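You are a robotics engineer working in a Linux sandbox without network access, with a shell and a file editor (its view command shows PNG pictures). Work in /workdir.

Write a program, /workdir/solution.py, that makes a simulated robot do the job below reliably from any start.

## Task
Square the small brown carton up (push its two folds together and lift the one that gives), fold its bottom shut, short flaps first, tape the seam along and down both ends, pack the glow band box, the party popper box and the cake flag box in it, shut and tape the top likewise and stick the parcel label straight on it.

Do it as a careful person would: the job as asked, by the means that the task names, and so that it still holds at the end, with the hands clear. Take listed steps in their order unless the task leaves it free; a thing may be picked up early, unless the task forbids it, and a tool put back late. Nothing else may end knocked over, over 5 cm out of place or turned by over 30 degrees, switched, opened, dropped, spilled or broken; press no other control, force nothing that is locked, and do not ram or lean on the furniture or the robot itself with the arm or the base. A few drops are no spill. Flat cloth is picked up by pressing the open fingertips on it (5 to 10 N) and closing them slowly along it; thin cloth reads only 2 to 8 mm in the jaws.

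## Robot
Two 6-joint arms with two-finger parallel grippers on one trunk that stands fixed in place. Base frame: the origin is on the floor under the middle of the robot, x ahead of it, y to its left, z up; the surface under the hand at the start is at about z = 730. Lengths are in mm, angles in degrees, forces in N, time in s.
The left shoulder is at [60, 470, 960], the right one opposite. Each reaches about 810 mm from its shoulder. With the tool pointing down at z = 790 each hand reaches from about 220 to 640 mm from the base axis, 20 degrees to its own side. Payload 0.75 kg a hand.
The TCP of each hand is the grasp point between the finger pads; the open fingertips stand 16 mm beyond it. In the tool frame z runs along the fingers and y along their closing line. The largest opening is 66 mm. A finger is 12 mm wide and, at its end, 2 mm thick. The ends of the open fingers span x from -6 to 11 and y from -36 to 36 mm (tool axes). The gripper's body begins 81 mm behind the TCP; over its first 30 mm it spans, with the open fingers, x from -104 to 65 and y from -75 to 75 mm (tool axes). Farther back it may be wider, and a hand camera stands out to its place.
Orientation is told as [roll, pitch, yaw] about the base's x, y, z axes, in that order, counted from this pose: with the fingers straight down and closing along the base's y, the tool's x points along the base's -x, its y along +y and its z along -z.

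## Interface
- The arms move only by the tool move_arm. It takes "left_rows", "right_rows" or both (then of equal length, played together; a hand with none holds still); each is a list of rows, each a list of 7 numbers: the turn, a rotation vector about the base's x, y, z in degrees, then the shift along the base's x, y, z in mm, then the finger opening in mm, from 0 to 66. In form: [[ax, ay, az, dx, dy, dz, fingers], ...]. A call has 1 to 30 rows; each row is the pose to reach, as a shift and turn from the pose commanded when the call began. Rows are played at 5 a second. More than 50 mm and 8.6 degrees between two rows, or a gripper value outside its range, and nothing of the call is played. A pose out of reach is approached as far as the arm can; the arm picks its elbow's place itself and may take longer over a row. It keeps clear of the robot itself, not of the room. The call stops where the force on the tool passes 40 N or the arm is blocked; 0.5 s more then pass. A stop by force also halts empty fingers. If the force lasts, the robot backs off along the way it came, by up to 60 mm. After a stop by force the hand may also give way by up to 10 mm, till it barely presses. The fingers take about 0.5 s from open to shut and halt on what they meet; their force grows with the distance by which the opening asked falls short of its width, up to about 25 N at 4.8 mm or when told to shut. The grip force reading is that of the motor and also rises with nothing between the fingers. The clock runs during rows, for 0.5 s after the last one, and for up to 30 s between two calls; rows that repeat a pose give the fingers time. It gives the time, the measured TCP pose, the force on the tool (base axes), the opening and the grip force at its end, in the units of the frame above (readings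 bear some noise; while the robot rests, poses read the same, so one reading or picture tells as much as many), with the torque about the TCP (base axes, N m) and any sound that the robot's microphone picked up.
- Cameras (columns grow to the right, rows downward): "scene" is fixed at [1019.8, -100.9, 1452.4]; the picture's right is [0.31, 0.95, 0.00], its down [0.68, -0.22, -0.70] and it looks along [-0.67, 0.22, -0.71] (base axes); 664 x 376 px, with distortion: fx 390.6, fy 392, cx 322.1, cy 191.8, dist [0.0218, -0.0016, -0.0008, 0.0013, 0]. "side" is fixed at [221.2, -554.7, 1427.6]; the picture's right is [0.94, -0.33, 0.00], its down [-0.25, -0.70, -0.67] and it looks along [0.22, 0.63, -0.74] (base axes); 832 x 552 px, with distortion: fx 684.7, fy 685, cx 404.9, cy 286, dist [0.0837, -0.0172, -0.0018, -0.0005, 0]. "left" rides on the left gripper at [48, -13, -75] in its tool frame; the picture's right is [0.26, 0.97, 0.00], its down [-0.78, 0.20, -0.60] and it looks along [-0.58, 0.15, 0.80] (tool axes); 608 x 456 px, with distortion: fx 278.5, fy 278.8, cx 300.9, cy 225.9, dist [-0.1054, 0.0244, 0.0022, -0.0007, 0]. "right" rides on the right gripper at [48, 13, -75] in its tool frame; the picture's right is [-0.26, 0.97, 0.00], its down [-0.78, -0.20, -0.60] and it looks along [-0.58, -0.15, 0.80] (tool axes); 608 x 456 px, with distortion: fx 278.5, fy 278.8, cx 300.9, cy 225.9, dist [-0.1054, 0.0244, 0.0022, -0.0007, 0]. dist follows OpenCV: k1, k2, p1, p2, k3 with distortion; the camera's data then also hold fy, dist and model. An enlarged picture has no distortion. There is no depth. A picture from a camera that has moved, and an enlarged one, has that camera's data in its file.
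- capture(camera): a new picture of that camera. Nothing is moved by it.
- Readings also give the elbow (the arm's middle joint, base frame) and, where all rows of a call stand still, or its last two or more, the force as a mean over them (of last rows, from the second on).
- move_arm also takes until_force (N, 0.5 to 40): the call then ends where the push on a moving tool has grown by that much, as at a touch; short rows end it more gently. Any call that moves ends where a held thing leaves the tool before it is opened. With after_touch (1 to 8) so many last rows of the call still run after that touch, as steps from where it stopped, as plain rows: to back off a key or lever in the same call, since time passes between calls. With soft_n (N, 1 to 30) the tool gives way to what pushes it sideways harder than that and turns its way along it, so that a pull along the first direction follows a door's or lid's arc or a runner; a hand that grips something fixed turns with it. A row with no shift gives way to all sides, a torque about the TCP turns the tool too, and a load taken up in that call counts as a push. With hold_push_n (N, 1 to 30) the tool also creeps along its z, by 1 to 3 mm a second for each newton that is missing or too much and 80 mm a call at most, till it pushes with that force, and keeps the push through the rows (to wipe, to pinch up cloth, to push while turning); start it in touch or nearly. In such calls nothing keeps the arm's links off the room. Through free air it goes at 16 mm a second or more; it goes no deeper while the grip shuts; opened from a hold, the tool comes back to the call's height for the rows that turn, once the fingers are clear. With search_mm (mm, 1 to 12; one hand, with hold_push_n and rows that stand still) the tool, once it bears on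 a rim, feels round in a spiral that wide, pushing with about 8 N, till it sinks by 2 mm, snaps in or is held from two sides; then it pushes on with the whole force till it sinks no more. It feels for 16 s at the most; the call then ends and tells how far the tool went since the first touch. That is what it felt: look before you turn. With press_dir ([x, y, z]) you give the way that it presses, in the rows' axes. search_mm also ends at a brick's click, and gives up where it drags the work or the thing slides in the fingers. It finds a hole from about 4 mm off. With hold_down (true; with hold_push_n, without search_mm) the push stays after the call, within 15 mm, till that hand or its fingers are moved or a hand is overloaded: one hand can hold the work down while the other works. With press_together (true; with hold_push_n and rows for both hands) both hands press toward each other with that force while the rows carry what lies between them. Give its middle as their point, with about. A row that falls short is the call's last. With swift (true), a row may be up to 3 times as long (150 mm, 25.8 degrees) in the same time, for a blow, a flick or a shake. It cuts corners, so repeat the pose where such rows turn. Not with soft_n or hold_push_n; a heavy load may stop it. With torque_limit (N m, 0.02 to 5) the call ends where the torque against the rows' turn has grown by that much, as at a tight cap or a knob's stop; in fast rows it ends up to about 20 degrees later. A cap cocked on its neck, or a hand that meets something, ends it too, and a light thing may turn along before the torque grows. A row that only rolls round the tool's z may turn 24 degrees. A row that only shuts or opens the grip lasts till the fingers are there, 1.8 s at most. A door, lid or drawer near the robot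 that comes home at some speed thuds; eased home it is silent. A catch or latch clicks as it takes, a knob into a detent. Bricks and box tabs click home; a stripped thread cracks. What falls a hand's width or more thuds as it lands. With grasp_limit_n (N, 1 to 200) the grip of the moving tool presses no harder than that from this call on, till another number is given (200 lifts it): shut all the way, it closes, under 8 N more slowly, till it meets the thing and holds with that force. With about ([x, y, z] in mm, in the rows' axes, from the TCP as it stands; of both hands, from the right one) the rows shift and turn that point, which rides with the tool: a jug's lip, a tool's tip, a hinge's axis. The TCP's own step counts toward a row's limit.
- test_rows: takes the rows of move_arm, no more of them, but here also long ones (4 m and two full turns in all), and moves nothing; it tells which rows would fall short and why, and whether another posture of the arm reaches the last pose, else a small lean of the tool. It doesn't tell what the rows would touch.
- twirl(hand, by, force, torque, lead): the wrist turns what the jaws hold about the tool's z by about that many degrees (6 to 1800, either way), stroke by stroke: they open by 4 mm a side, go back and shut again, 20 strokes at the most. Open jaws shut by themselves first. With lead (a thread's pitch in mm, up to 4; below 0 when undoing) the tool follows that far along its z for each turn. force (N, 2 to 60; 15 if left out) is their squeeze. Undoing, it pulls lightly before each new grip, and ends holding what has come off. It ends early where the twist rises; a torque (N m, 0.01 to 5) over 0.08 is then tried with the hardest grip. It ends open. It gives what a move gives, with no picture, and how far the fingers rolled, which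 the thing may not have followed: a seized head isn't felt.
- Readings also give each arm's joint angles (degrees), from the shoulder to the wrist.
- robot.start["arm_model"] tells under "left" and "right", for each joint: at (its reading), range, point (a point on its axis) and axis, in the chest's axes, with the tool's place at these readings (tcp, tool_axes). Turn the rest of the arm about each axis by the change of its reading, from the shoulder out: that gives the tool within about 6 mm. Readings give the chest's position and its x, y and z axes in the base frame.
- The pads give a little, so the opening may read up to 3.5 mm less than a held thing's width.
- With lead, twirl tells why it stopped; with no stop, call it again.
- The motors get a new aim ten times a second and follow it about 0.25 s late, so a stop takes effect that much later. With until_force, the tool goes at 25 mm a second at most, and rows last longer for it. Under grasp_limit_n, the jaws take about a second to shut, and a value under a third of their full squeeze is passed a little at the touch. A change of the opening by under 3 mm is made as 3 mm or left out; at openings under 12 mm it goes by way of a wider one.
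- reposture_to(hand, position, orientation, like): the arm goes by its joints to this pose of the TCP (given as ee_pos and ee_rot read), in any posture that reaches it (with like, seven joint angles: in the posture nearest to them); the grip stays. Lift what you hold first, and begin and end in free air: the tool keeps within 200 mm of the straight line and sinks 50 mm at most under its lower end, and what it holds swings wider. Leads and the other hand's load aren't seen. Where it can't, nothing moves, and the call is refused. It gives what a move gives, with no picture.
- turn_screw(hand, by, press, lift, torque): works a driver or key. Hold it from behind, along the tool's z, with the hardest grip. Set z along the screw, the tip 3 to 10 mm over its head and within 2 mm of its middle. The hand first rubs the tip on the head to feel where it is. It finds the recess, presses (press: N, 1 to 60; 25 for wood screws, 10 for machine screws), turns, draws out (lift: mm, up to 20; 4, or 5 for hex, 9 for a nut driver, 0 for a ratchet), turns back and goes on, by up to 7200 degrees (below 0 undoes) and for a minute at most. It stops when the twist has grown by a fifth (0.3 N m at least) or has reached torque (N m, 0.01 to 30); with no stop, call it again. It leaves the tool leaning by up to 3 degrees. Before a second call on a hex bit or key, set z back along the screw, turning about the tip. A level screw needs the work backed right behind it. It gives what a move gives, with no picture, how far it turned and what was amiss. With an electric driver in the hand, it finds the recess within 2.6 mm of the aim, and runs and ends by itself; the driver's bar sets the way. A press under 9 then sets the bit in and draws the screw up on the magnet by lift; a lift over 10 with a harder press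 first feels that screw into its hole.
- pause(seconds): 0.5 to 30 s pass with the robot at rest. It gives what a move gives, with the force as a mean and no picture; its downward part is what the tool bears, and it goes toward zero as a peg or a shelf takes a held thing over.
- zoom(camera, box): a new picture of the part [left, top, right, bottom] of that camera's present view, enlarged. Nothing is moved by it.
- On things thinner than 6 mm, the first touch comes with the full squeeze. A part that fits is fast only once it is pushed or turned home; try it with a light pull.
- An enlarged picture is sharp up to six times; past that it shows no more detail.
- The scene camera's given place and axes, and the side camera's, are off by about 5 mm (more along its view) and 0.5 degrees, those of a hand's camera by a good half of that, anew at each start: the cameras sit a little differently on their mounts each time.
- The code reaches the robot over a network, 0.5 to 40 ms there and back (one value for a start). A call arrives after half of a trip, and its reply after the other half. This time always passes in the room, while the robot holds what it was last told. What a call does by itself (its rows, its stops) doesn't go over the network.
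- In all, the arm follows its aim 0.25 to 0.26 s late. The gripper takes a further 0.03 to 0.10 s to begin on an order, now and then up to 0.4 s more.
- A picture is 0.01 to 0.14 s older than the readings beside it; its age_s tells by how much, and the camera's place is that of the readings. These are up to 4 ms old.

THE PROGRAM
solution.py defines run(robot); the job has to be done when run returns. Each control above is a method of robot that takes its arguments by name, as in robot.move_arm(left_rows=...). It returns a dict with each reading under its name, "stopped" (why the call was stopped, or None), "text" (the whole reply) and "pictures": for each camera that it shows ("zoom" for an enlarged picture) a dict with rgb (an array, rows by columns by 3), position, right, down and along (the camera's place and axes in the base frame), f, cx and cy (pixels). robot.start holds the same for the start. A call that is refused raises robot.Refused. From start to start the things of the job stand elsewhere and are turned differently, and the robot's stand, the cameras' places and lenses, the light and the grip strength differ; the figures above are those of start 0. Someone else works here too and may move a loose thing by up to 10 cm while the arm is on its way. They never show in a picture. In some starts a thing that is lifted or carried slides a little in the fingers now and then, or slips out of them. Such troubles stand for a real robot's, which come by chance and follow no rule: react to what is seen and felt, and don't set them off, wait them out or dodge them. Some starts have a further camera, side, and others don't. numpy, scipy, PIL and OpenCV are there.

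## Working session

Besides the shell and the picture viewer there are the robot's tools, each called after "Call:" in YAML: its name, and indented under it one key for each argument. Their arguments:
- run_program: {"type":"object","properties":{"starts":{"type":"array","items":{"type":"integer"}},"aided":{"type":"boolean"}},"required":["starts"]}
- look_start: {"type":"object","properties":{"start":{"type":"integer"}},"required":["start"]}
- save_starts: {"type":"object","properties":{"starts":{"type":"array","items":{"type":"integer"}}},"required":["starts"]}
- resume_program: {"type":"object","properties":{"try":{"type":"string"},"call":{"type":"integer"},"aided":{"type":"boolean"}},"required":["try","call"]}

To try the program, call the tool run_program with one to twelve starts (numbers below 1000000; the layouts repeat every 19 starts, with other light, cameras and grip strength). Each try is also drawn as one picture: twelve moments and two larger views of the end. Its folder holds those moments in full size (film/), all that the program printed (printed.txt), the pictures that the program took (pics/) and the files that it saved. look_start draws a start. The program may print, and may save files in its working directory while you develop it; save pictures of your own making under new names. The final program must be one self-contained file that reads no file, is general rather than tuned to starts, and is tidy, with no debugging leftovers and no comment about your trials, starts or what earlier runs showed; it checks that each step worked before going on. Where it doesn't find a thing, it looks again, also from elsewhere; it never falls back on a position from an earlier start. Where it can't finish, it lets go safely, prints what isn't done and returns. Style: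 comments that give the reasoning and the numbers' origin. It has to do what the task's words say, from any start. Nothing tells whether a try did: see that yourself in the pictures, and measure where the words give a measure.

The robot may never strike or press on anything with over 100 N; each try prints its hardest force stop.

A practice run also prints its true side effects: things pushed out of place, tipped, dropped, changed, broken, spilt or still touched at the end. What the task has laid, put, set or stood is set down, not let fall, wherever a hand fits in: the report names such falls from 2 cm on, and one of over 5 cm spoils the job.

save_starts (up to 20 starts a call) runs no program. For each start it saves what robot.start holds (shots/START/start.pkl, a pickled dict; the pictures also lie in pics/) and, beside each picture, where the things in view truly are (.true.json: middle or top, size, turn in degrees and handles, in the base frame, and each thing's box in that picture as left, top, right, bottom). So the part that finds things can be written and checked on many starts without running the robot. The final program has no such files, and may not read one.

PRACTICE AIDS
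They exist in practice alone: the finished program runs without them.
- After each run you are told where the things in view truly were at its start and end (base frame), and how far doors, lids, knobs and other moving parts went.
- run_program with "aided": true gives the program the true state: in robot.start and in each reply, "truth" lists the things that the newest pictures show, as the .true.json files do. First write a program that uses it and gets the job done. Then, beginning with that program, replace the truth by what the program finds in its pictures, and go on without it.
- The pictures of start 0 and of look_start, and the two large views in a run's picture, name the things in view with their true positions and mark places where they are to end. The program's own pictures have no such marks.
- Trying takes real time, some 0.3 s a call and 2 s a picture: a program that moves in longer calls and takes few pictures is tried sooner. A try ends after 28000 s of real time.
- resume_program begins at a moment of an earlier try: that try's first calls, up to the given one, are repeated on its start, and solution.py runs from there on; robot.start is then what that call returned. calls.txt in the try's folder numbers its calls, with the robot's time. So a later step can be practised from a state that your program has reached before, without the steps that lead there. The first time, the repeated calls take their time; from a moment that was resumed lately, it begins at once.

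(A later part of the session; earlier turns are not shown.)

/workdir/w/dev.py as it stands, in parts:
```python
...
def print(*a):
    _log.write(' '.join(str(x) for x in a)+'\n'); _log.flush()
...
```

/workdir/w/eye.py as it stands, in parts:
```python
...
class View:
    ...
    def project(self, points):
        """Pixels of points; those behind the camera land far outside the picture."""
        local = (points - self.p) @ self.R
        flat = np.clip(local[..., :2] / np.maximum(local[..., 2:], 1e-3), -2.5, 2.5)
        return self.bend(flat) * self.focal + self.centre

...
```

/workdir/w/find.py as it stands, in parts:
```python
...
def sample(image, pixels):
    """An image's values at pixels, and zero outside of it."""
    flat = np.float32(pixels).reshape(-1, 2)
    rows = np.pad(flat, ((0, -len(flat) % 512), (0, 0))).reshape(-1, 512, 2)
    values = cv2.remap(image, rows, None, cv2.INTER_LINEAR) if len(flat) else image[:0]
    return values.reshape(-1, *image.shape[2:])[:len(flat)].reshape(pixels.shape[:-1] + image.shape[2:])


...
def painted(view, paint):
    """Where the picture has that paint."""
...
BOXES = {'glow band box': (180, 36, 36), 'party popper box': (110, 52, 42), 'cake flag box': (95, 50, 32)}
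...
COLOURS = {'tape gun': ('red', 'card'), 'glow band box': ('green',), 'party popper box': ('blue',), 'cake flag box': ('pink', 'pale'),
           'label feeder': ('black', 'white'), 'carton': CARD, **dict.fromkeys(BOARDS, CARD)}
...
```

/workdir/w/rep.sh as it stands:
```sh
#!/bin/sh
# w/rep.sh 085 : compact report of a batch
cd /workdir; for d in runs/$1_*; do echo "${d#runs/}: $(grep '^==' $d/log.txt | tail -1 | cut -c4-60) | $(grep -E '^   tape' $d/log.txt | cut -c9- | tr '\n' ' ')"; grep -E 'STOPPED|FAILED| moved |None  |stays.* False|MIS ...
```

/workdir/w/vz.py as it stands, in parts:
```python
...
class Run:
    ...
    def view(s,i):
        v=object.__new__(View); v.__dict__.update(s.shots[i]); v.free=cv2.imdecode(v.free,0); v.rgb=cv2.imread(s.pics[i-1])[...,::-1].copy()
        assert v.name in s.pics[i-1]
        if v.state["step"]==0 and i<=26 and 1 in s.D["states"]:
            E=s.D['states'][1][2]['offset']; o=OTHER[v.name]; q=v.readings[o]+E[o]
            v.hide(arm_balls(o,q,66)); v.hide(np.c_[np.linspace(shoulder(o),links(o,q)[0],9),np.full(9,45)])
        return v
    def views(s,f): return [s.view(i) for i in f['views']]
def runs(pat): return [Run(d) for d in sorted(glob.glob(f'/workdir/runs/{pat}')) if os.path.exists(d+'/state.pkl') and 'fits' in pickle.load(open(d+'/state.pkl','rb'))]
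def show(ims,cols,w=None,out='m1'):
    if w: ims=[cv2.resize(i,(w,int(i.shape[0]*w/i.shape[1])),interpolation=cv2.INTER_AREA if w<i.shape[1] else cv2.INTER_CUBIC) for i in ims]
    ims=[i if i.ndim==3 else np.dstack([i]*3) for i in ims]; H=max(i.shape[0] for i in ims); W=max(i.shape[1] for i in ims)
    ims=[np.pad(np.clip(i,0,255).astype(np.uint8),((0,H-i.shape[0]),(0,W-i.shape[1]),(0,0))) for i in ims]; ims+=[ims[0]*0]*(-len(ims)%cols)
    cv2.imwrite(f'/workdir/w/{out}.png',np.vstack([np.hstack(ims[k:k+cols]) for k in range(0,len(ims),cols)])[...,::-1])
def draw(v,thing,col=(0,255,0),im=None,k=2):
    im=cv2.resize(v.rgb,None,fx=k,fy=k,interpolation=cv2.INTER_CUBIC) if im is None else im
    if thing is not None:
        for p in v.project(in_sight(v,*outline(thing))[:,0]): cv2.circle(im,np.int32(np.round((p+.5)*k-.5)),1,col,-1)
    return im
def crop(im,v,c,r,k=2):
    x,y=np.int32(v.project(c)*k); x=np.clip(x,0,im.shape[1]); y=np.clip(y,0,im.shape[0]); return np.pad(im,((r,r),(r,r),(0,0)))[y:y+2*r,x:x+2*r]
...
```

```bash
cd /workdir/w; cat eye.py; cat ed.py; ls ../runs | tail -30 | tr '\n' ' '; df -h /workdir | tail -1
```

```text
# ---------------------------------------------------------------- cameras

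# Outline of the open fingers in the left hand camera's picture; the right one is its mirror image.
FINGERS = [[(0, 148), (218, 131), (224, 170), (88, 456), (0, 456)],
           [(376, 200), (395, 178), (608, 278), (608, 456), (410, 456)]]


def rotation(M):
    """The rotation nearest to a matrix of rounded numbers."""
    U, _, V = np.linalg.svd(M)
    return U @ V


class View:
    """A picture with its camera: place p, axes R (right, down, along) and lens."""

    def __init__(self, name, picture, readings):
        self.name, self.rgb, self.readings = name, picture['rgb'], readings
        self.p = np.array(picture['position'], float)
        self.R = rotation(np.column_stack([picture[axis] for axis in ('right', 'down', 'along')]))
        self.focal = vec(picture['f'], picture.get('fy', picture['f']))
        self.centre = vec(picture['cx'], picture['cy'])
        self.dist = np.array(picture.get('dist', np.zeros(5)), float)
        self.free = np.ones(self.rgb.shape[:2], np.uint8)
        if name in HANDS:
            for outline in FINGERS:
                cv2.fillPoly(self.free, [np.int32([(x if name == 'left' else 604 - x, y) for x, y in outline])], 0)
            self.free[148:, -5:] = 0

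    def bend(self, flat):
        """Lens distortion, as in OpenCV."""
        k1, k2, p1, p2, k3 = self.dist
        x, y = flat[..., 0], flat[..., 1]
        r = x * x + y * y
        radial = 1 + r * (k1 + r * (k2 + r * k3))
        return np.stack([x * radial + 2 * p1 * x * y + p2 * (r + 2 * x * x),
                         y * radial + p1 * (r + 2 * y * y) + 2 * p2 * x * y], -1)

    def project(self, points):
        """Pixels of points; those behind the camera land far outside the picture."""
        local = (points - self.p) @ self.R
        flat = np.clip(local[..., :2] / np.maximum(local[..., 2:], 1e-3), -2.5, 2.5)
        return self.bend(flat) * self.focal + self.centre

    def flatten(self, pixels):
        """Pixels as points of the ideal picture plane at distance 1."""
        flat = bent = (np.asarray(pixels, float) - self.centre) / self.focal
        for _ in range(12):
            flat = flat + bent - self.bend(flat)
        return flat

    def rays(self, pixels):
        flat = self.flatten(pixels)
        return np.concatenate([flat, np.ones_like(flat[..., :1])], -1) @ self.R.T

    def hide(self, balls):
        """Leave out what lies behind these balls (x, y, z, radius)."""
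        for pixel, local, radius in zip(self.project(balls[:, :3]), (balls[:, :3] - self.p) @ self.R, balls[:, 3] + 6):
            if local[2] > radius and norm(local) < 2.2 * local[2]:
                cv2.circle(self.free, np.int32(pixel), int(self.focal[0] * radius * norm(local) / local[2] ** 2) + 1, 0, -1)

    def on_level(self, pixels, z):
        rays = self.rays(pixels)
        return self.p + rays * ((z - self.p[2]) / rays[..., 2:])


class Rig:
    """Where the hand cameras truly are: joint offsets (6), mount shift (3) and mount turn (3) for each arm."""

    # Expected size of these errors: the readings lie 2 to 6 degrees off, mostly at the wrist,
    # and a hand camera about 3 mm and 0.3 degrees.
    SPREAD = vec(.5, .5, .7, 2, 2, 2, 1.8, 1.8, 1.8, .2, .2, .2)
    # What such a model leaves unexplained in a single picture (mm, degrees).
    SLACK = vec(.6, .6, .6, .08, .08, .08)

    def __init__(self, views):
        self.mount, self.error = {}, {h: np.zeros(12) for h in HANDS}
        for view in views:
            p, R = forward(view.name, view.readings[view.name])
            self.mount[view.name] = (view.p - p) @ R, R.T @ view.R

    def camera(self, h, reading, error):
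        p, R = forward(h, reading + error[:6])
        return p + R @ (self.mount[h][0] + error[6:9]), R @ turn(error[9:]) @ self.mount[h][1]

    def place(self, view):
        view.p, view.R = self.camera(view.name, view.readings[view.name], self.error[view.name])
        return view

    def misfit(self, view, error):
        p, R = self.camera(view.name, view.readings[view.name], error)
        return np.r_[view.p - p, rotvec(view.R @ R.T)] / self.SLACK

    def fit(self, views):
        """Bundle adjustment on features of the room. Returns the number of sightings that agree, per hand."""
        point, shot, flat = feature_tracks(views)
        count, focal = len(views), views[0].focal[0]
        for round_, blur in enumerate([30, 20, 20, 10, 10, 5, 5, 3, 3, 2, 1.5, 1, 1, .7, .7, .7]):
            p, R = np.array([v.p for v in views])[shot], np.array([v.R for v in views])[shot]
            if round_ in (0, 2, 4, 6):
                points = triangulate(point, p, np.einsum('nij,nj->ni', R, np.c_[flat, np.ones(len(flat))]))
            arm = points[point] - p
            local = np.einsum('nji,nj->ni', R, arm)
            ahead = local[:, 2] > 60
            depth = np.where(ahead, local[:, 2], 1e3)[:, None]
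            miss = (local[:, :2] / depth - flat) * focal
            size = np.linalg.norm(miss, axis=1)
            weight = (ahead / np.hypot(1, size / blur) / max(.5, blur / 2))[:, None]
            by_local = np.concatenate([np.tile(np.eye(2), (len(flat), 1, 1)), -(local[:, :2] / depth)[:, :, None]], 2)
            by_point = np.einsum('nij,nkj->nik', by_local * (focal * weight / depth)[:, :, None], R)
            by_camera = np.concatenate([-by_point, np.radians(np.cross(by_point, arm[:, None]))], 2)
            A, B, miss = blocks(by_camera, shot, count), blocks(by_point, point, len(points)), (miss * weight).ravel()

            # The points are eliminated (Schur complement); cameras and arm errors remain.
            own = np.zeros((len(points), 3, 3))
            np.add.at(own, point, np.einsum('nij,nik->njk', by_point, by_point))
            own += np.eye(3) * (1e-3 * (round_ < 6) * np.trace(own, axis1=1, axis2=2)[:, None, None] + 1e-6)
            loose, both = blocks(np.linalg.inv(own), np.arange(len(points)), len(points)), A.T @ B
            ties, tied = self.ties(views)
            normal, slope = ties.T @ ties, ties.T @ tied
            normal[:6 * count, :6 * count] += (A.T @ A - both @ loose @ both.T).toarray()
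            slope[:6 * count] += A.T @ miss - both @ (loose @ (B.T @ miss))
            step = -np.linalg.solve(normal, slope)
            points -= (loose @ (B.T @ miss + both.T @ step[:6 * count])).reshape(-1, 3)
            for view, move in zip(views, step[:6 * count].reshape(-1, 6)):
                view.p, view.R = view.p + move[:3], turn(move[3:]) @ view.R
            for h, change in zip(HANDS, step[6 * count:].reshape(2, 12)):
                self.error[h] = self.error[h] + change
        names = np.array([v.name for v in views])[shot]
        return {h: int((ahead & (size < 1) & (names == h)).sum()) for h in HANDS}

    def ties(self, views):
        """Linearised residuals that tie each camera to its arm, and the arm errors to zero."""
        n = 6 * len(views)
        ties, tied = np.zeros((n + 24, n + 24)), np.zeros(n + 24)
        for k, view in enumerate(views):
            rows, first, error = slice(6 * k, 6 * k + 6), n + 12 * HANDS.index(view.name), self.error[view.name]
            tied[rows] = self.misfit(view, error)
            ties[rows, rows] = np.diag(1 / self.SLACK)
            ties[rows, first:first + 12] = np.transpose([self.misfit(view, error + d) - tied[rows] for d in np.eye(12) * .01]) / .01
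        ties[n:, n:] = np.diag(1 / np.tile(self.SPREAD, 2))
        tied[n:] = ties[n:, n:] @ np.concatenate([self.error[h] for h in HANDS])
        return ties, tied


def blocks(values, columns, count):
    """A sparse matrix with one of the given blocks in each block row."""
    rows, width = values.shape[1:]
    return sparse.bsr_matrix((values, columns, np.arange(len(values) + 1)), (rows * len(values), width * count)).tocsr()


def triangulate(point, origins, rays):
    """Where the rays of each point meet; parallel rays give a point across the room."""
    rays = rays / np.linalg.norm(rays, axis=1, keepdims=True)
    across = np.eye(3) - rays[:, :, None] * rays[:, None]
    A, b = np.zeros((point.max() + 1, 3, 3)), np.zeros((point.max() + 1, 3))
    np.add.at(A, point, across + 3e-4 * np.eye(3))
    np.add.at(b, point, np.einsum('nij,nj->ni', across, origins) + 3e-4 * (origins + 2500 * rays))
    return np.linalg.solve(A, b[:, :, None])[:, :, 0]


def feature_tracks(views):
    """SIFT features seen in three pictures or more: for each sighting its track, picture and ideal place."""
    sift, flats, looks = cv2.SIFT_create(1800, contrastThreshold=.012, enable_precise_upscale=True), [], []
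    for view in views:
        keys, look = sift.detectAndCompute(cv2.cvtColor(view.rgb, cv2.COLOR_RGB2GRAY), view.free)
        flats.append(view.flatten([key.pt for key in keys]))
        looks.append(np.sqrt(look / (look.sum(1, keepdims=True) + 1e-6)))
    first, pairs = np.cumsum([0] + [len(f) for f in flats]), []
    for i in range(len(views)):
        for j in range(i):
            apart = 1 - looks[i] @ looks[j].T
            each, mate = np.arange(len(apart)), apart.argmin(1)
            best, mutual = apart[each, mate], apart.argmin(0)[mate] == each
            apart[each, mate] = 9
            clear = np.flatnonzero(mutual & (best < .62 * apart.min(1)))
            if len(clear) >= 14:
                agree = cv2.findEssentialMat(flats[i][clear], flats[j][mate[clear]], np.eye(3), cv2.RANSAC, .999, 1 / 280)[1]
                if agree is not None and agree.sum() >= 12:
                    pairs += [(first[i] + k, first[j] + mate[k]) for k in clear[agree.ravel() > 0]]
    if not pairs:
        raise Trouble('the hand cameras show nothing to calibrate on')
    graph = sparse.coo_matrix((np.ones(len(pairs)), tuple(np.transpose(pairs))), (first[-1], first[-1]))
    track, shot = connected_components(graph, directed=False)[1], np.repeat(np.arange(len(views)), np.diff(first))
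    sightings = np.bincount(track)
    pictures = np.bincount(np.unique(track * len(views) + shot) // len(views))
    good = ((sightings >= 3) & (pictures == sightings))[track]
    return np.unique(track[good], return_inverse=True)[1], shot[good], np.concatenate(flats)[good]
def sub(f,a,b):
    f='/workdir/w/'+f; s=open(f).read(); assert s.count(a)==1,(a,s.count(a)); open(f,'w').write(s.replace(a,b))
def span(f,a,b,new):
    f='/workdir/w/'+f; s=open(f).read(); assert s.count(a)==1,(a,s.count(a)); i=s.index(a); j=s.index(b,i+1) if b else len(s); open(f,'w').write(s[:i]+new+s[j:])
078_start29 079_start19 079_start24 079_start26 079_start29 080_start19 080_start22 080_start24 080_start26 080_start27 080_start29 081_start26 082_start19 083_start19 084_start19 085_start19 085_start20 085_start21 085_start22 085_start23 085_start24 085_start25 085_start27 085_start28 085_start29 085_start32 085_start35 086_start24 087_start24 088_start25 /dev/vda        252G  3.7G   78G   5% /
```

```bash
cd /workdir; w/rep.sh 085 150 4; cat runs/085_start19/log.txt | cut -c1-170 | tail -75
```

```text
085_start19: done at call 566, 2247s | ......######### ############### #.....######### ############### 
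085_start20: 12 packing the cake flag box at call 335, 1511s | ......######### ############### 
    #338 cake flag box v75 None  | true [336,351,755] yaw -88.0 
    #341 cake flag box v76 None  | true [336,351,755] yaw -88.0 
    #344 cake flag box v77 None  | true [336,351,755] yaw -88.0 
    FAILED #344 Trouble('the cake flag box is not to be seen') ['<lambda>:1387', 'pack:1775', 'see:1249']
085_start21: done at call 560, 2217s | ......######### ############### #.....######### ############### 
085_start22: 1 squaring the carton at call 45, 194s | 
085_start23: 1 squaring the carton at call 45, 184s | 
085_start24: 7 taping the rest of the bottom at call 222, 1259s | ......######### #########...... ############... ############... ############... 
    FAILED #447 Trouble('the tape does not stick') ['tape_half:1708']
085_start25: 18 sticking the label on at call 522, 2130s | ......######### ############### #.....######### ############### 
    FAILED #546 Trouble('the robot refused a move: it found no way there; nothing moved') ['label:1890', 'approach:591', 'travel:555', 'jump:239', 'call:1
085_start27: 0 looking round at call 0, 0s | 
       glow b:[-1,-6] party :[6,-3] cake f:[6,-3] tape g:[-1,-3] label :[5,-5] order :[6,-4] tape g:MISSING carton:[2,-4]
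       glow b:[-1,-6] party :[6,-4] cake f:[6,-3] tape g:[-1,-3] label :[5,-5] order :[6,-5] tape g:MISSING carton:[2,-4]
       glow b:[-1,-6] party :[6,-4] cake f:[6,-3] tape g:[-1,-3] label :[5,-5] order :[6,-5] tape g:MISSING carton:[2,-4]
       glow b:[-1,-6] party :[6,-4] cake f:[6,-3] tape g:[-1,-3] label :[6,-5] order :[6,-5] tape g:MISSING carton:[2,-4]
085_start28: 0 looking round at call 0, 0s | 
       glow b:[-3,-3] party :MISSING cake f:MISSING tape g:[-4,-7] label :[7,-2] order :[7,-4] tape g:[-2,-4] carton:[-0,0]
       glow b:[-3,-3] party :[4,-8] cake f:MISSING tape g:[-4,-7] label :[5,-2] order :[6,-4] tape g:[0,-1] carton:[-0,0]
       glow b:[-3,-3] party :[4,-8] cake f:MISSING tape g:[-4,-7] label :[6,-4] order :[6,-4] tape g:[0,-1] carton:[-0,0]
       glow b:[-3,-2] party :[4,-8] cake f:MISSING tape g:[-4,-7] label :[6,-4] order :[7,-4] tape g:[1,-3] carton:[-0,0]
085_start29: 12 packing the cake flag box at call 345, 1547s | ......######### ############### 
    #361 cake flag box v81 None  | true [236,317,755] yaw -86.0 
    #364 cake flag box v82 None  | true [236,317,755] yaw -86.0 
    #367 cake flag box v83 None  | true [236,317,755] yaw -86.0 
    FAILED #367 Trouble('the cake flag box is not to be seen') ['<lambda>:1387', 'pack:1775', 'see:1249']
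085_start32: 0 looking round at call 0, 0s | 
       glow b:[-3,-1] party :[-1,1] cake f:MISSING tape g:[-4,-1] label :[-1,1] order :[1,1] tape g:MISSING carton:[-2,-0]
       glow b:[-3,-1] party :[-1,1] cake f:MISSING tape g:[-4,-2] label :[-1,1] order :[1,1] tape g:MISSING carton:[-2,-0]
       glow b:[-2,-1] party :[-1,1] cake f:MISSING tape g:[-4,-2] label :[-1,1] order :[1,1] tape g:MISSING carton:[-2,-0]
       glow b:[-3,-1] party :[-1,1] cake f:MISSING tape g:[-4,-1] label :[-2,1] order :[1,1] tape g:MISSING carton:[-2,-0]
085_start35: done at call 579, 2346s | ......######### ############### ......######### ############### 
== 0 looking round at call 0, 0s
   glow b:[0,-3] party :[5,-2] cake f:[4,-2] tape g:[-1,-4] label :[4,-3] order :[5,-3] tape g:[-1,-3] carton:[2,-3]
== 1 squaring the carton at call 45, 170s
#49 carton v28 [389.7,6.3] az 68.5 sh 2 [0,0,0,0] r0.56 | true [388.1,10] az 69.0 sh 2 [0,0,0,0] 
#52 stays carton True true off 4 r0.29
#59 carton v32 [367.3,40.4] az 87.3 sh 2 [0,0,0,0] r0.57 | true [365.4,43.1] az 88.0 sh 2 [0,0,0,0] 
#62 stays carton True true off 3 r0.42
#81 carton v36 [362.9,-11.6] az 86.3 sh 87 [0,0,0,0] r0.56 | true [360.8,-9.3] az 87.0 sh 87 [0,0,0,0] 
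== 2 standing it bottom up at call 81, 876s
#99 carton v38 [334.6,0.2] az 81.9 sh 88 [2,0,0,-3] r0.49 | true [332.7,1.4] az 82.0 sh 88 [0,0,-0,0] 
== 3 folding the short bottom flaps at call 99, 916s
#109 carton v40 [334,0.3] az 82.0 sh 88 [67,0,17,-3] r0.50 | true [331.7,2.4] az 82.0 sh 88 [68,0,67,0] 
== 4 shutting the bottom at call 109, 941s
#123 carton v42 [357,-2.8] az 82.4 sh 88 [88,0,85,60] r0.55 | true [354.8,-0.2] az 83.0 sh 88 [89,0,86,60] 
#141 carton v44 [353.8,-2.4] az 83.2 sh 88 [90,88,90,88] r0.65 | true [352,1] az 84.0 sh 88 [90,90,90,90] 
== 5 taping the bottom at call 141, 1020s
#144 tape gun v45 [452.5,-374.3,768] yaw -4.7 r0.76 | true None 
#161 held_gun v48 [48.4,-16.5,41.3] hang 48.8 pry -0.0 r0.54 | true [50.2,-17.7,45.5] hang 50.1 pry -0.6 2s
#187 carton v50 [353.4,-2.5] az 83.0 sh 88 [90,90,90,88] r0.54 | true [352,1] az 84.0 sh 88 [90,90,90,90] 
   tape ......#########
== 6 turning it round at call 187, 1182s
#196 carton v52 [351.1,0.2] az 135.8 sh 88 [90,90,90,90] r0.52 | true [349.4,3.1] az 136.0 sh 88 [90,90,90,90] 
#205 carton v54 [350.5,-0.9] az 225.3 sh 88 [90,90,90,90] r0.51 | true [347.9,1.4] az 226.0 sh 88 [90,90,90,90] 
#214 carton v56 [351.4,1] az 264.1 sh 88 [90,90,90,90] r0.54 | true [349.9,2.7] az 265.0 sh 88 [90,90,90,90] 
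== 7 taping the rest of the bottom at call 214, 1239s
#219 tape gun v57 [453,-375.2,768] yaw -4.5 r0.76 | true None 
#236 held_gun v60 [47.7,-16.5,43] hang 46.5 pry -0.0 r0.57 | true [51.6,-17.1,44] hang 49.1 pry -0.6 2s
#262 carton v62 [351.7,1.6] az 84.2 sh 88 [90,90,90,90] r0.50 | true [348.9,3.7] az 85.0 sh 88 [90,90,90,90] 
   tape ###############
== 8 turning it over at call 262, 1384s
#280 carton v64 [469.9,7.6] az 91.8 sh 90 [0,0,0,0] r0.49 | true [468,8] az 92.0 sh 90 [0,0,0,0] 
#292 carton v66 [360.5,3] az 84.8 sh 90 [0,0,0,-2] r0.47 | true [357.7,5.3] az 85.0 sh 92 [-0,-0,0,0] 
== 9 spreading the top flaps at call 292, 1444s
#301 carton v68 [360.5,0.3] az 82.0 sh 90 [2,-8,0,-10] r0.48 | true [358.4,2.3] az 82.0 sh 92 [-0,-8,0,-8] 
== 10 packing the glow band box at call 301, 1461s
#304 glow band box v69 [407.2,-248.3,757] yaw 174.4 r0.80 | true [407,-246,757] yaw -5.0 
#323 carton v73 [362.9,-2.3] az 83.7 sh 90 [0,-10,0,-8] r0.42 | true [362.5,-0.4] az 83.0 sh 92 [-0,-8,0,-8] 
== 11 packing the party popper box at call 323, 1497s
#326 party popper box v74 [443.5,358.2,760] yaw 86.5 r0.83 | true [438,362,760] yaw -93.0 
#345 carton v78 [363.9,-2] az 83.5 sh 90 [0,-8,0,-8] r0.40 | true [361.5,0.6] az 83.0 sh 92 [-0,-8,0,-8] 
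== 12 packing the cake flag box at call 345, 1533s
#348 cake flag box v79 [358.8,363.7,755] yaw 87.3 r0.51 | true [353,366,755] yaw -93.0 
#367 carton v83 [359.5,-1.2] az 82.4 sh 90 [0,-8,-2,-8] r0.38 | true [357.4,0.3] az 82.0 sh 92 [-0,-8,0,-8] 
== 13 folding the short top flaps at call 367, 1570s
#377 carton v85 [359.6,-0.8] az 82.7 sh 90 [63,-8,65,-10] r0.48 | true [357.4,0.3] az 82.0 sh 92 [64,-8,64,-8] 
== 14 shutting the top at call 377, 1594s
#391 carton v87 [371.3,-2.9] az 83.6 sh 90 [85,-8,85,67] r0.52 | true [369.6,1] az 84.0 sh 92 [87,-8,89,66] 
#409 carton v89 [370.2,1.5] az 85.1 sh 90 [90,88,90,90] r0.61 | true [368.7,3.3] az 85.0 sh 92 [90,90,90,90] 
== 15 taping the top at call 409, 1680s
#412 tape gun v90 [451.4,-376.6,768] yaw -4.5 r0.75 | true None 
#429 held_gun v93 [48.6,-16.5,42.2] hang 47.0 pry -0.0 r0.60 | true [51.8,-17.5,44] hang 49.3 pry -0.5 2s
#453 carton v95 [370.8,-0.8] az 84.9 sh 90 [90,90,90,90] r0.49 | true [368.7,3.3] az 85.0 sh 92 [90,90,90,90] 
   tape #.....#########
== 16 turning it round at call 453, 1867s
#462 carton v97 [351.9,0.2] az 135.0 sh 90 [90,90,90,90] r0.49 | true [348.1,3.3] az 136.0 sh 92 [90,90,90,90] 
#472 carton v99 [351.1,-0.7] az 225.7 sh 90 [90,90,90,90] r0.54 | true [347.7,0.1] az 226.0 sh 92 [90,90,90,90] 
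#482 carton v101 [352.4,2.5] az 263.3 sh 90 [90,90,90,90] r0.47 | true [350.5,3.4] az 263.0 sh 92 [90,90,90,90] 
== 17 taping the rest of the top at call 482, 1944s
#487 tape gun v102 [452,-376.2,768] yaw -4.7 r0.75 | true None 
#504 held_gun v105 [47.8,-16.5,38.7] hang 46.5 pry -0.0 r0.64 | true [51.7,-17.5,41.4] hang 48.3 pry -0.7 2s
#529 carton v107 [353.1,2.1] az 83.5 sh 90 [90,90,90,90] r0.44 | true [350.5,4.4] az 83.0 sh 92 [90,90,90,90] 
   tape ###############
== 18 sticking the label on at call 529, 2151s
#532 label feeder v108 [583.6,349.4,776.5] yaw -3.6 r0.62 | true [579,354,776.5] yaw -3.0 
#566 carton v114 [351.3,1.9] az 83.8 sh 90 [90,90,90,90] r0.45 | true [351.5,5.4] az 83.0 sh 92 [90,90,90,90] 
== done at call 566, 2247s
```

```bash
cd /workdir/w; cat vz.py; cat t19.py; cat mont.py; cat rg.py
```

```text
"""offline vision tools"""
import pickle,glob,time,sys,os
for f in('core','room','eye','find','job'):
    if os.path.exists(f'/workdir/w/{f}.py'): exec(compile(open(f'/workdir/w/{f}.py').read(),f+'.py','exec'))
_s=open('/workdir/w/dev2.py').read(); exec(_s[_s.index('def F('):_s.index('class Spy')]); exec(_s[_s.index('def live('):_s.index('REAL=')])
np.set_printoptions(precision=2,suppress=True,linewidth=170)
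class Run:
    def __init__(s,d):
        s.d=d if os.path.exists(d) else glob.glob(f'/workdir/runs/{d}')[0]; D=pickle.load(open(s.d+'/state.pkl','rb')); s.D=D; s.name=os.path.basename(s.d)
        s.fits=live(D['fits']); s.shots={x['index']:x for x in live(D['shots'])}
        s.pics=[p for p in sorted(glob.glob(s.d+'/pics/*.png'),key=lambda p:int(os.path.basename(p).split('_')[0])) ][-len(s.shots):]
    def view(s,i):
        v=object.__new__(View); v.__dict__.update(s.shots[i]); v.free=cv2.imdecode(v.free,0); v.rgb=cv2.imread(s.pics[i-1])[...,::-1].copy()
        assert v.name in s.pics[i-1]
        if v.state["step"]==0 and i<=26 and 1 in s.D["states"]:
            E=s.D['states'][1][2]['offset']; o=OTHER[v.name]; q=v.readings[o]+E[o]
            v.hide(arm_balls(o,q,66)); v.hide(np.c_[np.linspace(shoulder(o),links(o,q)[0],9),np.full(9,45)])
        return v
    def views(s,f): return [s.view(i) for i in f['views']]
def runs(pat): return [Run(d) for d in sorted(glob.glob(f'/workdir/runs/{pat}')) if os.path.exists(d+'/state.pkl') and 'fits' in pickle.load(open(d+'/state.pkl','rb'))]
def show(ims,cols,w=None,out='m1'):
    if w: ims=[cv2.resize(i,(w,int(i.shape[0]*w/i.shape[1])),interpolation=cv2.INTER_AREA if w<i.shape[1] else cv2.INTER_CUBIC) for i in ims]
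    ims=[i if i.ndim==3 else np.dstack([i]*3) for i in ims]; H=max(i.shape[0] for i in ims); W=max(i.shape[1] for i in ims)
    ims=[np.pad(np.clip(i,0,255).astype(np.uint8),((0,H-i.shape[0]),(0,W-i.shape[1]),(0,0))) for i in ims]; ims+=[ims[0]*0]*(-len(ims)%cols)
    cv2.imwrite(f'/workdir/w/{out}.png',np.vstack([np.hstack(ims[k:k+cols]) for k in range(0,len(ims),cols)])[...,::-1])
def draw(v,thing,col=(0,255,0),im=None,k=2):
    im=cv2.resize(v.rgb,None,fx=k,fy=k,interpolation=cv2.INTER_CUBIC) if im is None else im
    if thing is not None:
        for p in v.project(in_sight(v,*outline(thing))[:,0]): cv2.circle(im,np.int32(np.round((p+.5)*k-.5)),1,col,-1)
    return im
def crop(im,v,c,r,k=2):
    x,y=np.int32(v.project(c)*k); x=np.clip(x,0,im.shape[1]); y=np.clip(y,0,im.shape[0]); return np.pad(im,((r,r),(r,r),(0,0)))[y:y+2*r,x:x+2*r]
Carton.taped=False
exec(open('/workdir/w/vz.py').read())
ims=[]
for r in sys.argv[1:]:
    R=Run(r); f=[f for f in R.fits if f['kind']=='fit_carton'][-1]
    for v in R.views(f)[:2]: ims.append(crop(draw(v,None,k=3),v,f['true'].c+40*Z,300,3)[40:560])
show(ims[::2]+ims[1::2],len(ims)//2,520)
import sys, cv2, numpy as np
def mont(ims, cols, w=None):
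    ims=[cv2.imread(i) if isinstance(i,str) else i for i in ims]
    if w is None: w=ims[0].shape[1]
    ims=[cv2.resize(i,(w,int(i.shape[0]*w/i.shape[1])),interpolation=cv2.INTER_AREA if w<i.shape[1] else cv2.INTER_CUBIC) for i in ims]
    h=max(i.shape[0] for i in ims)
    rows=(len(ims)+cols-1)//cols
    out=np.zeros((rows*h,cols*w,3),np.uint8)
    for k,i in enumerate(ims):
        r,c=divmod(k,cols); out[r*h:r*h+i.shape[0],c*w:c*w+w]=i
    return out
if __name__=='__main__':
    out,cols,w=sys.argv[1],int(sys.argv[2]),int(sys.argv[3])
    cv2.imwrite(out,mont(sys.argv[4:],cols,w))
"""regression of thing finding: rg.py survey|things [patterns]"""
exec(open('/workdir/w/vz.py').read())
def yw(t): return t.az if isinstance(t,Carton) else t.yaw
mode=sys.argv[1]; RS=sum((runs(p) for p in sys.argv[2:]),[]); seen=set()
for r in RS:
    if mode=='survey':
        fs=[f for f in r.fits if f['kind']=='find_things']
        if not fs or r.name[4:] in seen: continue
        f=fs[0]
        try: V=r.views(f)
        except AssertionError: continue
        seen.add(r.name[4:]); dz=height_error(V); print(f"dz {dz:.1f}",end=" ")
        for v in V: v.p=v.p-dz*Z
        pass; t=time.time(); got=find_things(V); out=[]
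        for k,T in f['true'].items():
            per=360 if k in ONE_WAY else 180
            if k not in got: out.append(f'{k[:4]} MISSING'); continue
            c=got[k]; e=norm((c.centre-T.centre)[:2]); a=abs(wrap(yw(c)-yw(T)+(90 if k in BOARDS and (c.half[0]>c.half[1])!=(T.half[0]>T.half[1]) else 0),per))
            out.append(f'{k[:4]} {rating(k,showing(V,c.centre),c):.2f}'+(f'!{e:.0f}/{a:.0f}' if e>10 or a>4 else ''))
        print(r.name,f'{time.time()-t:.0f}s',*out,flush=True)
    else:
        out=[]
        for f in r.fits:
            if f['kind'] not in('fit_thing','stays') or f['name']=='carton' or (os.environ.get('N') and os.environ['N'] not in f['name']): continue
            try: V=r.views(f)
            except Exception: continue
            name,T=f['name'],f['true']; boards=[b for k,b in live(r.D['states'][max(r.D['states'])][2])['things'].items() if k in BOARDS]
            if f['kind']=='stays':
                s=stays(name,V,f['guess']); g=slide(V,COLOURS[name],f['guess'],9,3); out.append(f'[{name[:4]} {"ok" if s else "NO"} {rating(name,V,g):.2f}'+(f' off{norm(T.centre-f["guess"].centre):.0f}' if T and (not s or norm(T.centre-f["guess"].centre)>12) else '')+']')
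            else:
                c=fit_thing(name,V,f['guess'],boards)
                if not c: out.append(f'{name[:4]} NONE'); continue
                e=norm((c.centre-T.centre)[:2]) if T else 0
                out.append(f'{name[:4]} {rating(name,V,c):.2f}'+(f'!{e:.0f}' if e>10 else ''))
        if out: print(r.name,*out,flush=True)
```

```bash
cd /workdir/w; cat > t21.py <<'E'
exec(open('/workdir/w/vz.py').read())
ims=[]
for r in ('085_start19','085_start21','085_start35'):
    R=Run(r); ix=[i for i,s in R.shots.items() if s['state']['step']==18]; print(r,ix,[R.shots[i]['name'] for i in ix])
    ims+=[R.view(i).rgb for i in ix[1:6]]
show(ims,5,400)
# flap readings by step
from collections import defaultdict
D=defaultdict(list)
for R in runs('08[05]_*'):
    for f in R.fits:
        pass
E
python3 t21.py; cd ..; for s in 3 13 9 4 14; do echo "step $s"; for d in runs/080_* runs/085_*; do awk -v s=$s '/^==/{on=($2==s)} on&&/ carton v/{for(i=1;i<=NF;i++) if($i=="sh"){printf "%s ",$(i+2); break}}' $d/log.txt; done; echo; done
```

```text
085_start19 [108, 109, 110, 111, 112, 113, 114] ['left', 'left', 'left', 'left', 'right', 'left', 'right']
085_start21 [108, 109, 110, 111, 112, 113, 114] ['left', 'left', 'left', 'left', 'right', 'left', 'right']
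085_start35 [108, 109, 110, 111, 112, 113, 114, 115, 116] ['left', 'left', 'right', 'left', 'left', 'left', 'right', 'left', 'right']
step 3
[67,0,65,-3] [65,0,65,-2] [68,0,67,-2] [67,0,17,-3] [70,0,67,-2] [70,0,68,0] [68,0,67,-2] [70,0,67,-2] [68,0,67,-2] [67,0,67,0] 
step 13
[63,-8,63,-10] [63,-8,65,-10] [65,-8,65,-8] [65,-10,62,-10] [65,-8,65,-8] 
step 9
[-2,-10,-3,-10] [0,-8,3,-10] [2,-8,0,-10] [0,-8,0,-10] [2,-8,0,-8] [0,-10,0,-10] [2,-10,0,-10] [2,-8,0,-8] 
step 4
[88,0,85,60] [90,88,90,88] [90,0,87,62] [90,88,90,88] [90,0,85,55] [90,88,90,88] [88,0,85,60] [90,88,90,88] [88,0,87,62] [90,90,90,90] [90,0,0,59] [90,88,90,88] [88,-2,85,55] [90,85,90,87] [90,0,87,60] [90,88,90,88] [88,0,87,60] [90,90,90,90] [90,-2,87,55] [90,90,90,90] 
step 14
[87,-8,87,68] [90,88,90,88] [85,-8,85,67] [90,88,90,90] [85,-7,87,63] [90,90,90,88] [87,-10,87,68] [90,90,90,88] [85,-8,85,63] [90,90,90,88] 
```

View /workdir/w/m1.png

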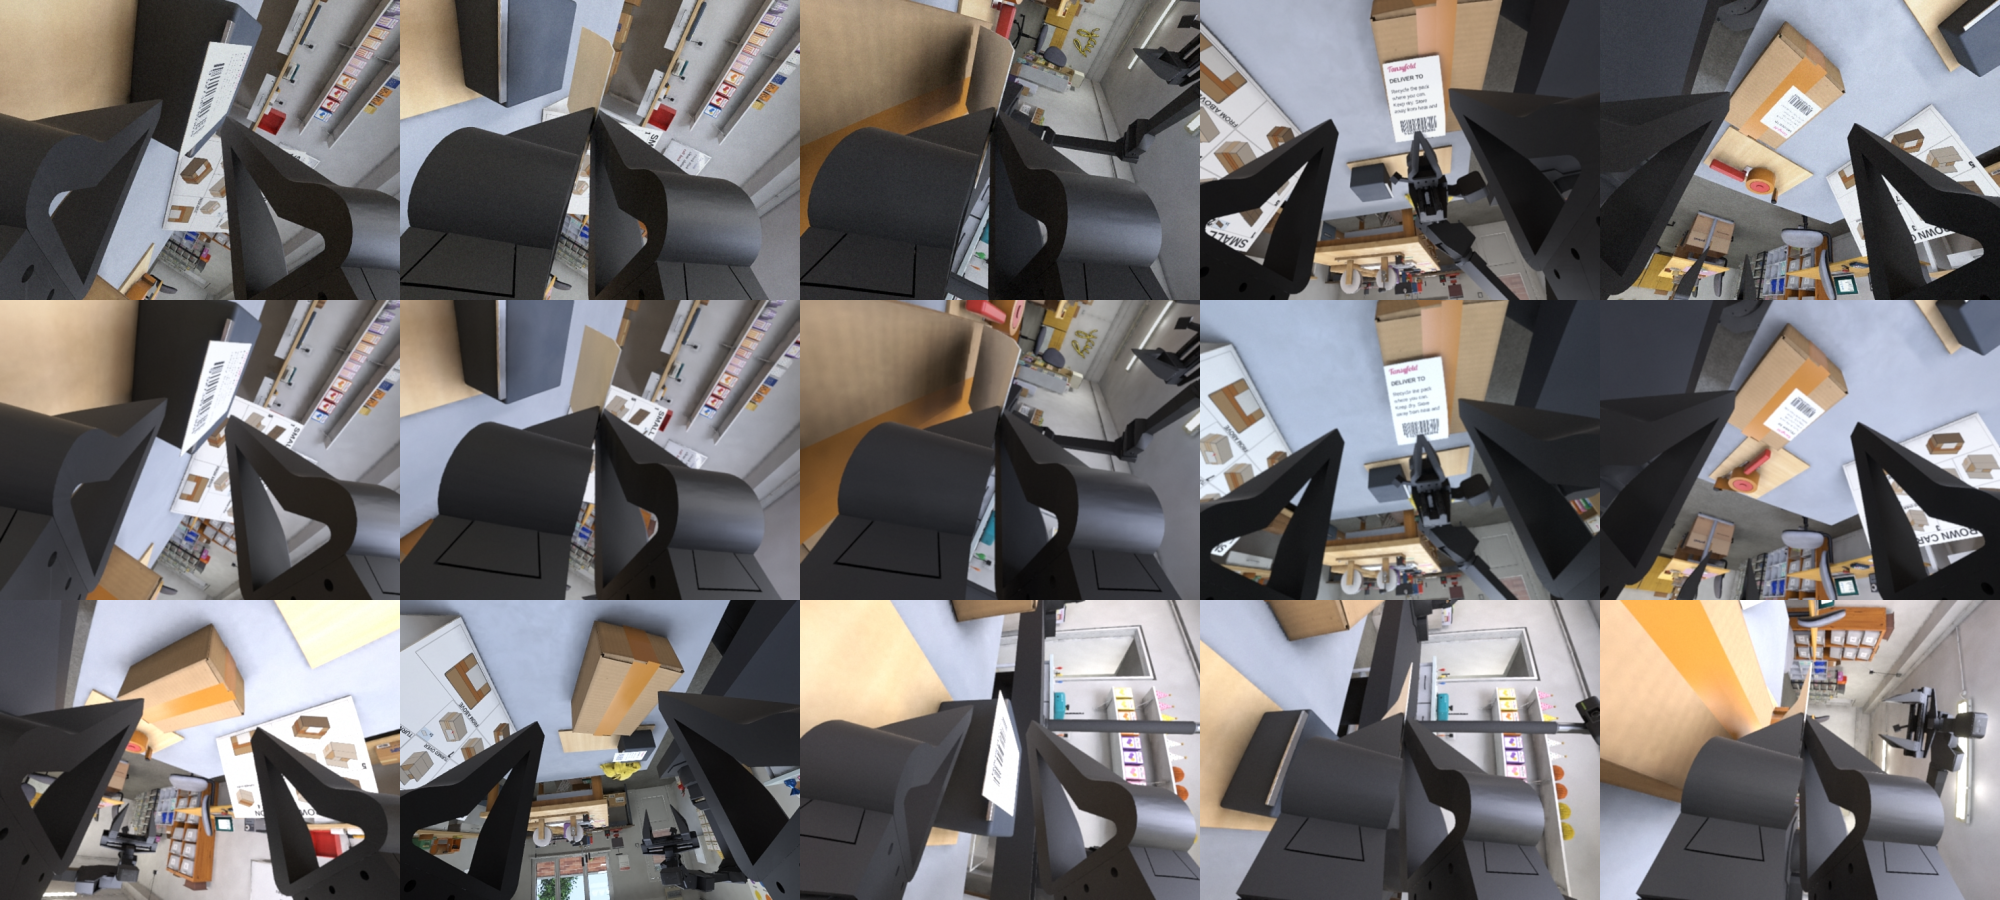

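```bash
cd /workdir/w; cat > t22.py <<'E'
exec(open('/workdir/w/vz.py').read())
def share(v,paint,pts):
    px=v.project(pts); fr=sample(v.free,px)>0
    return (sample(painted(v,paint),px)[fr]>0).sum()/max(fr.sum(),len(pts)/2)
ims=[]
for R in runs('08[05]_*'):
    for f in R.fits:
        if f['kind']=='fit_carton' and f['step'] in(9,10,11,12):
            V=R.views(f); c=f['true']; out=[]
            mouth=np.array([c.c+a*c.u+b*c.v+50*Z for a in range(-104,105,4) for b in range(-70,71,4)])
            for name in BOXES:
                out.append(name[:4]+' '+' '.join(f"{share(v,COLOURS[name][0],mouth):.3f}" for v in V))
            print(R.name,f['step'],*out,sep=' | ')
            if f['step']==12: ims+=[crop(draw(v,None),v,c.c,190) for v in V[:2]]
show(ims,5,380)
E
python3 t22.py
```

```text
080_start22 | 9 | glow 0.000 0.000 | part 0.000 0.000 | cake 0.000 0.000
080_start22 | 10 | glow 0.122 0.183 | part 0.000 0.000 | cake 0.001 0.004
080_start26 | 9 | glow 0.000 0.000 | part 0.000 0.000 | cake 0.000 0.000
080_start26 | 10 | glow 0.145 0.081 | part 0.000 0.000 | cake 0.001 0.002
080_start26 | 11 | glow 0.152 0.083 | part 0.047 0.081 | cake 0.012 0.012
080_start26 | 12 | glow 0.145 0.089 | part 0.046 0.076 | cake 0.076 0.044
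085_start19 | 9 | glow 0.000 0.000 | part 0.000 0.000 | cake 0.000 0.000
085_start19 | 10 | glow 0.130 0.092 | part 0.000 0.000 | cake 0.002 0.001
085_start19 | 11 | glow 0.137 0.095 | part 0.051 0.082 | cake 0.010 0.010
085_start19 | 12 | glow 0.135 0.091 | part 0.051 0.073 | cake 0.069 0.047
085_start20 | 9 | glow 0.000 0.000 | part 0.000 0.000 | cake 0.000 0.000
085_start20 | 10 | glow 0.131 0.089 | part 0.000 0.000 | cake 0.003 0.000
085_start20 | 11 | glow 0.131 0.094 | part 0.048 0.084 | cake 0.007 0.013
085_start21 | 9 | glow 0.000 0.000 | part 0.000 0.000 | cake 0.000 0.000
085_start21 | 10 | glow 0.135 0.090 | part 0.000 0.000 | cake 0.001 0.000
085_start21 | 11 | glow 0.136 0.091 | part 0.038 0.078 | cake 0.010 0.010
085_start21 | 12 | glow 0.142 0.091 | part 0.044 0.071 | cake 0.078 0.051
085_start25 | 9 | glow 0.000 0.000 | part 0.000 0.000 | cake 0.000 0.000
085_start25 | 10 | glow 0.147 0.089 | part 0.000 0.000 | cake 0.003 0.002
085_start25 | 11 | glow 0.142 0.081 | part 0.040 0.093 | cake 0.012 0.014
085_start25 | 12 | glow 0.141 0.077 | part 0.044 0.078 | cake 0.080 0.045
085_start29 | 9 | glow 0.000 0.000 | part 0.000 0.000 | cake 0.000 0.000
085_start29 | 10 | glow 0.128 0.095 | part 0.000 0.000 | cake 0.000 0.002
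085_start29 | 11 | glow 0.133 0.091 | part 0.039 0.084 | cake 0.005 0.014
085_start35 | 9 | glow 0.000 0.000 | part 0.000 0.000 | cake 0.000 0.000
085_start35 | 10 | glow 0.139 0.089 | part 0.000 0.000 | cake 0.001 0.001
085_start35 | 11 | glow 0.140 0.092 | part 0.039 0.088 | cake 0.009 0.013
085_start35 | 12 | glow 0.145 0.095 | part 0.041 0.084 | cake 0.062 0.047
```

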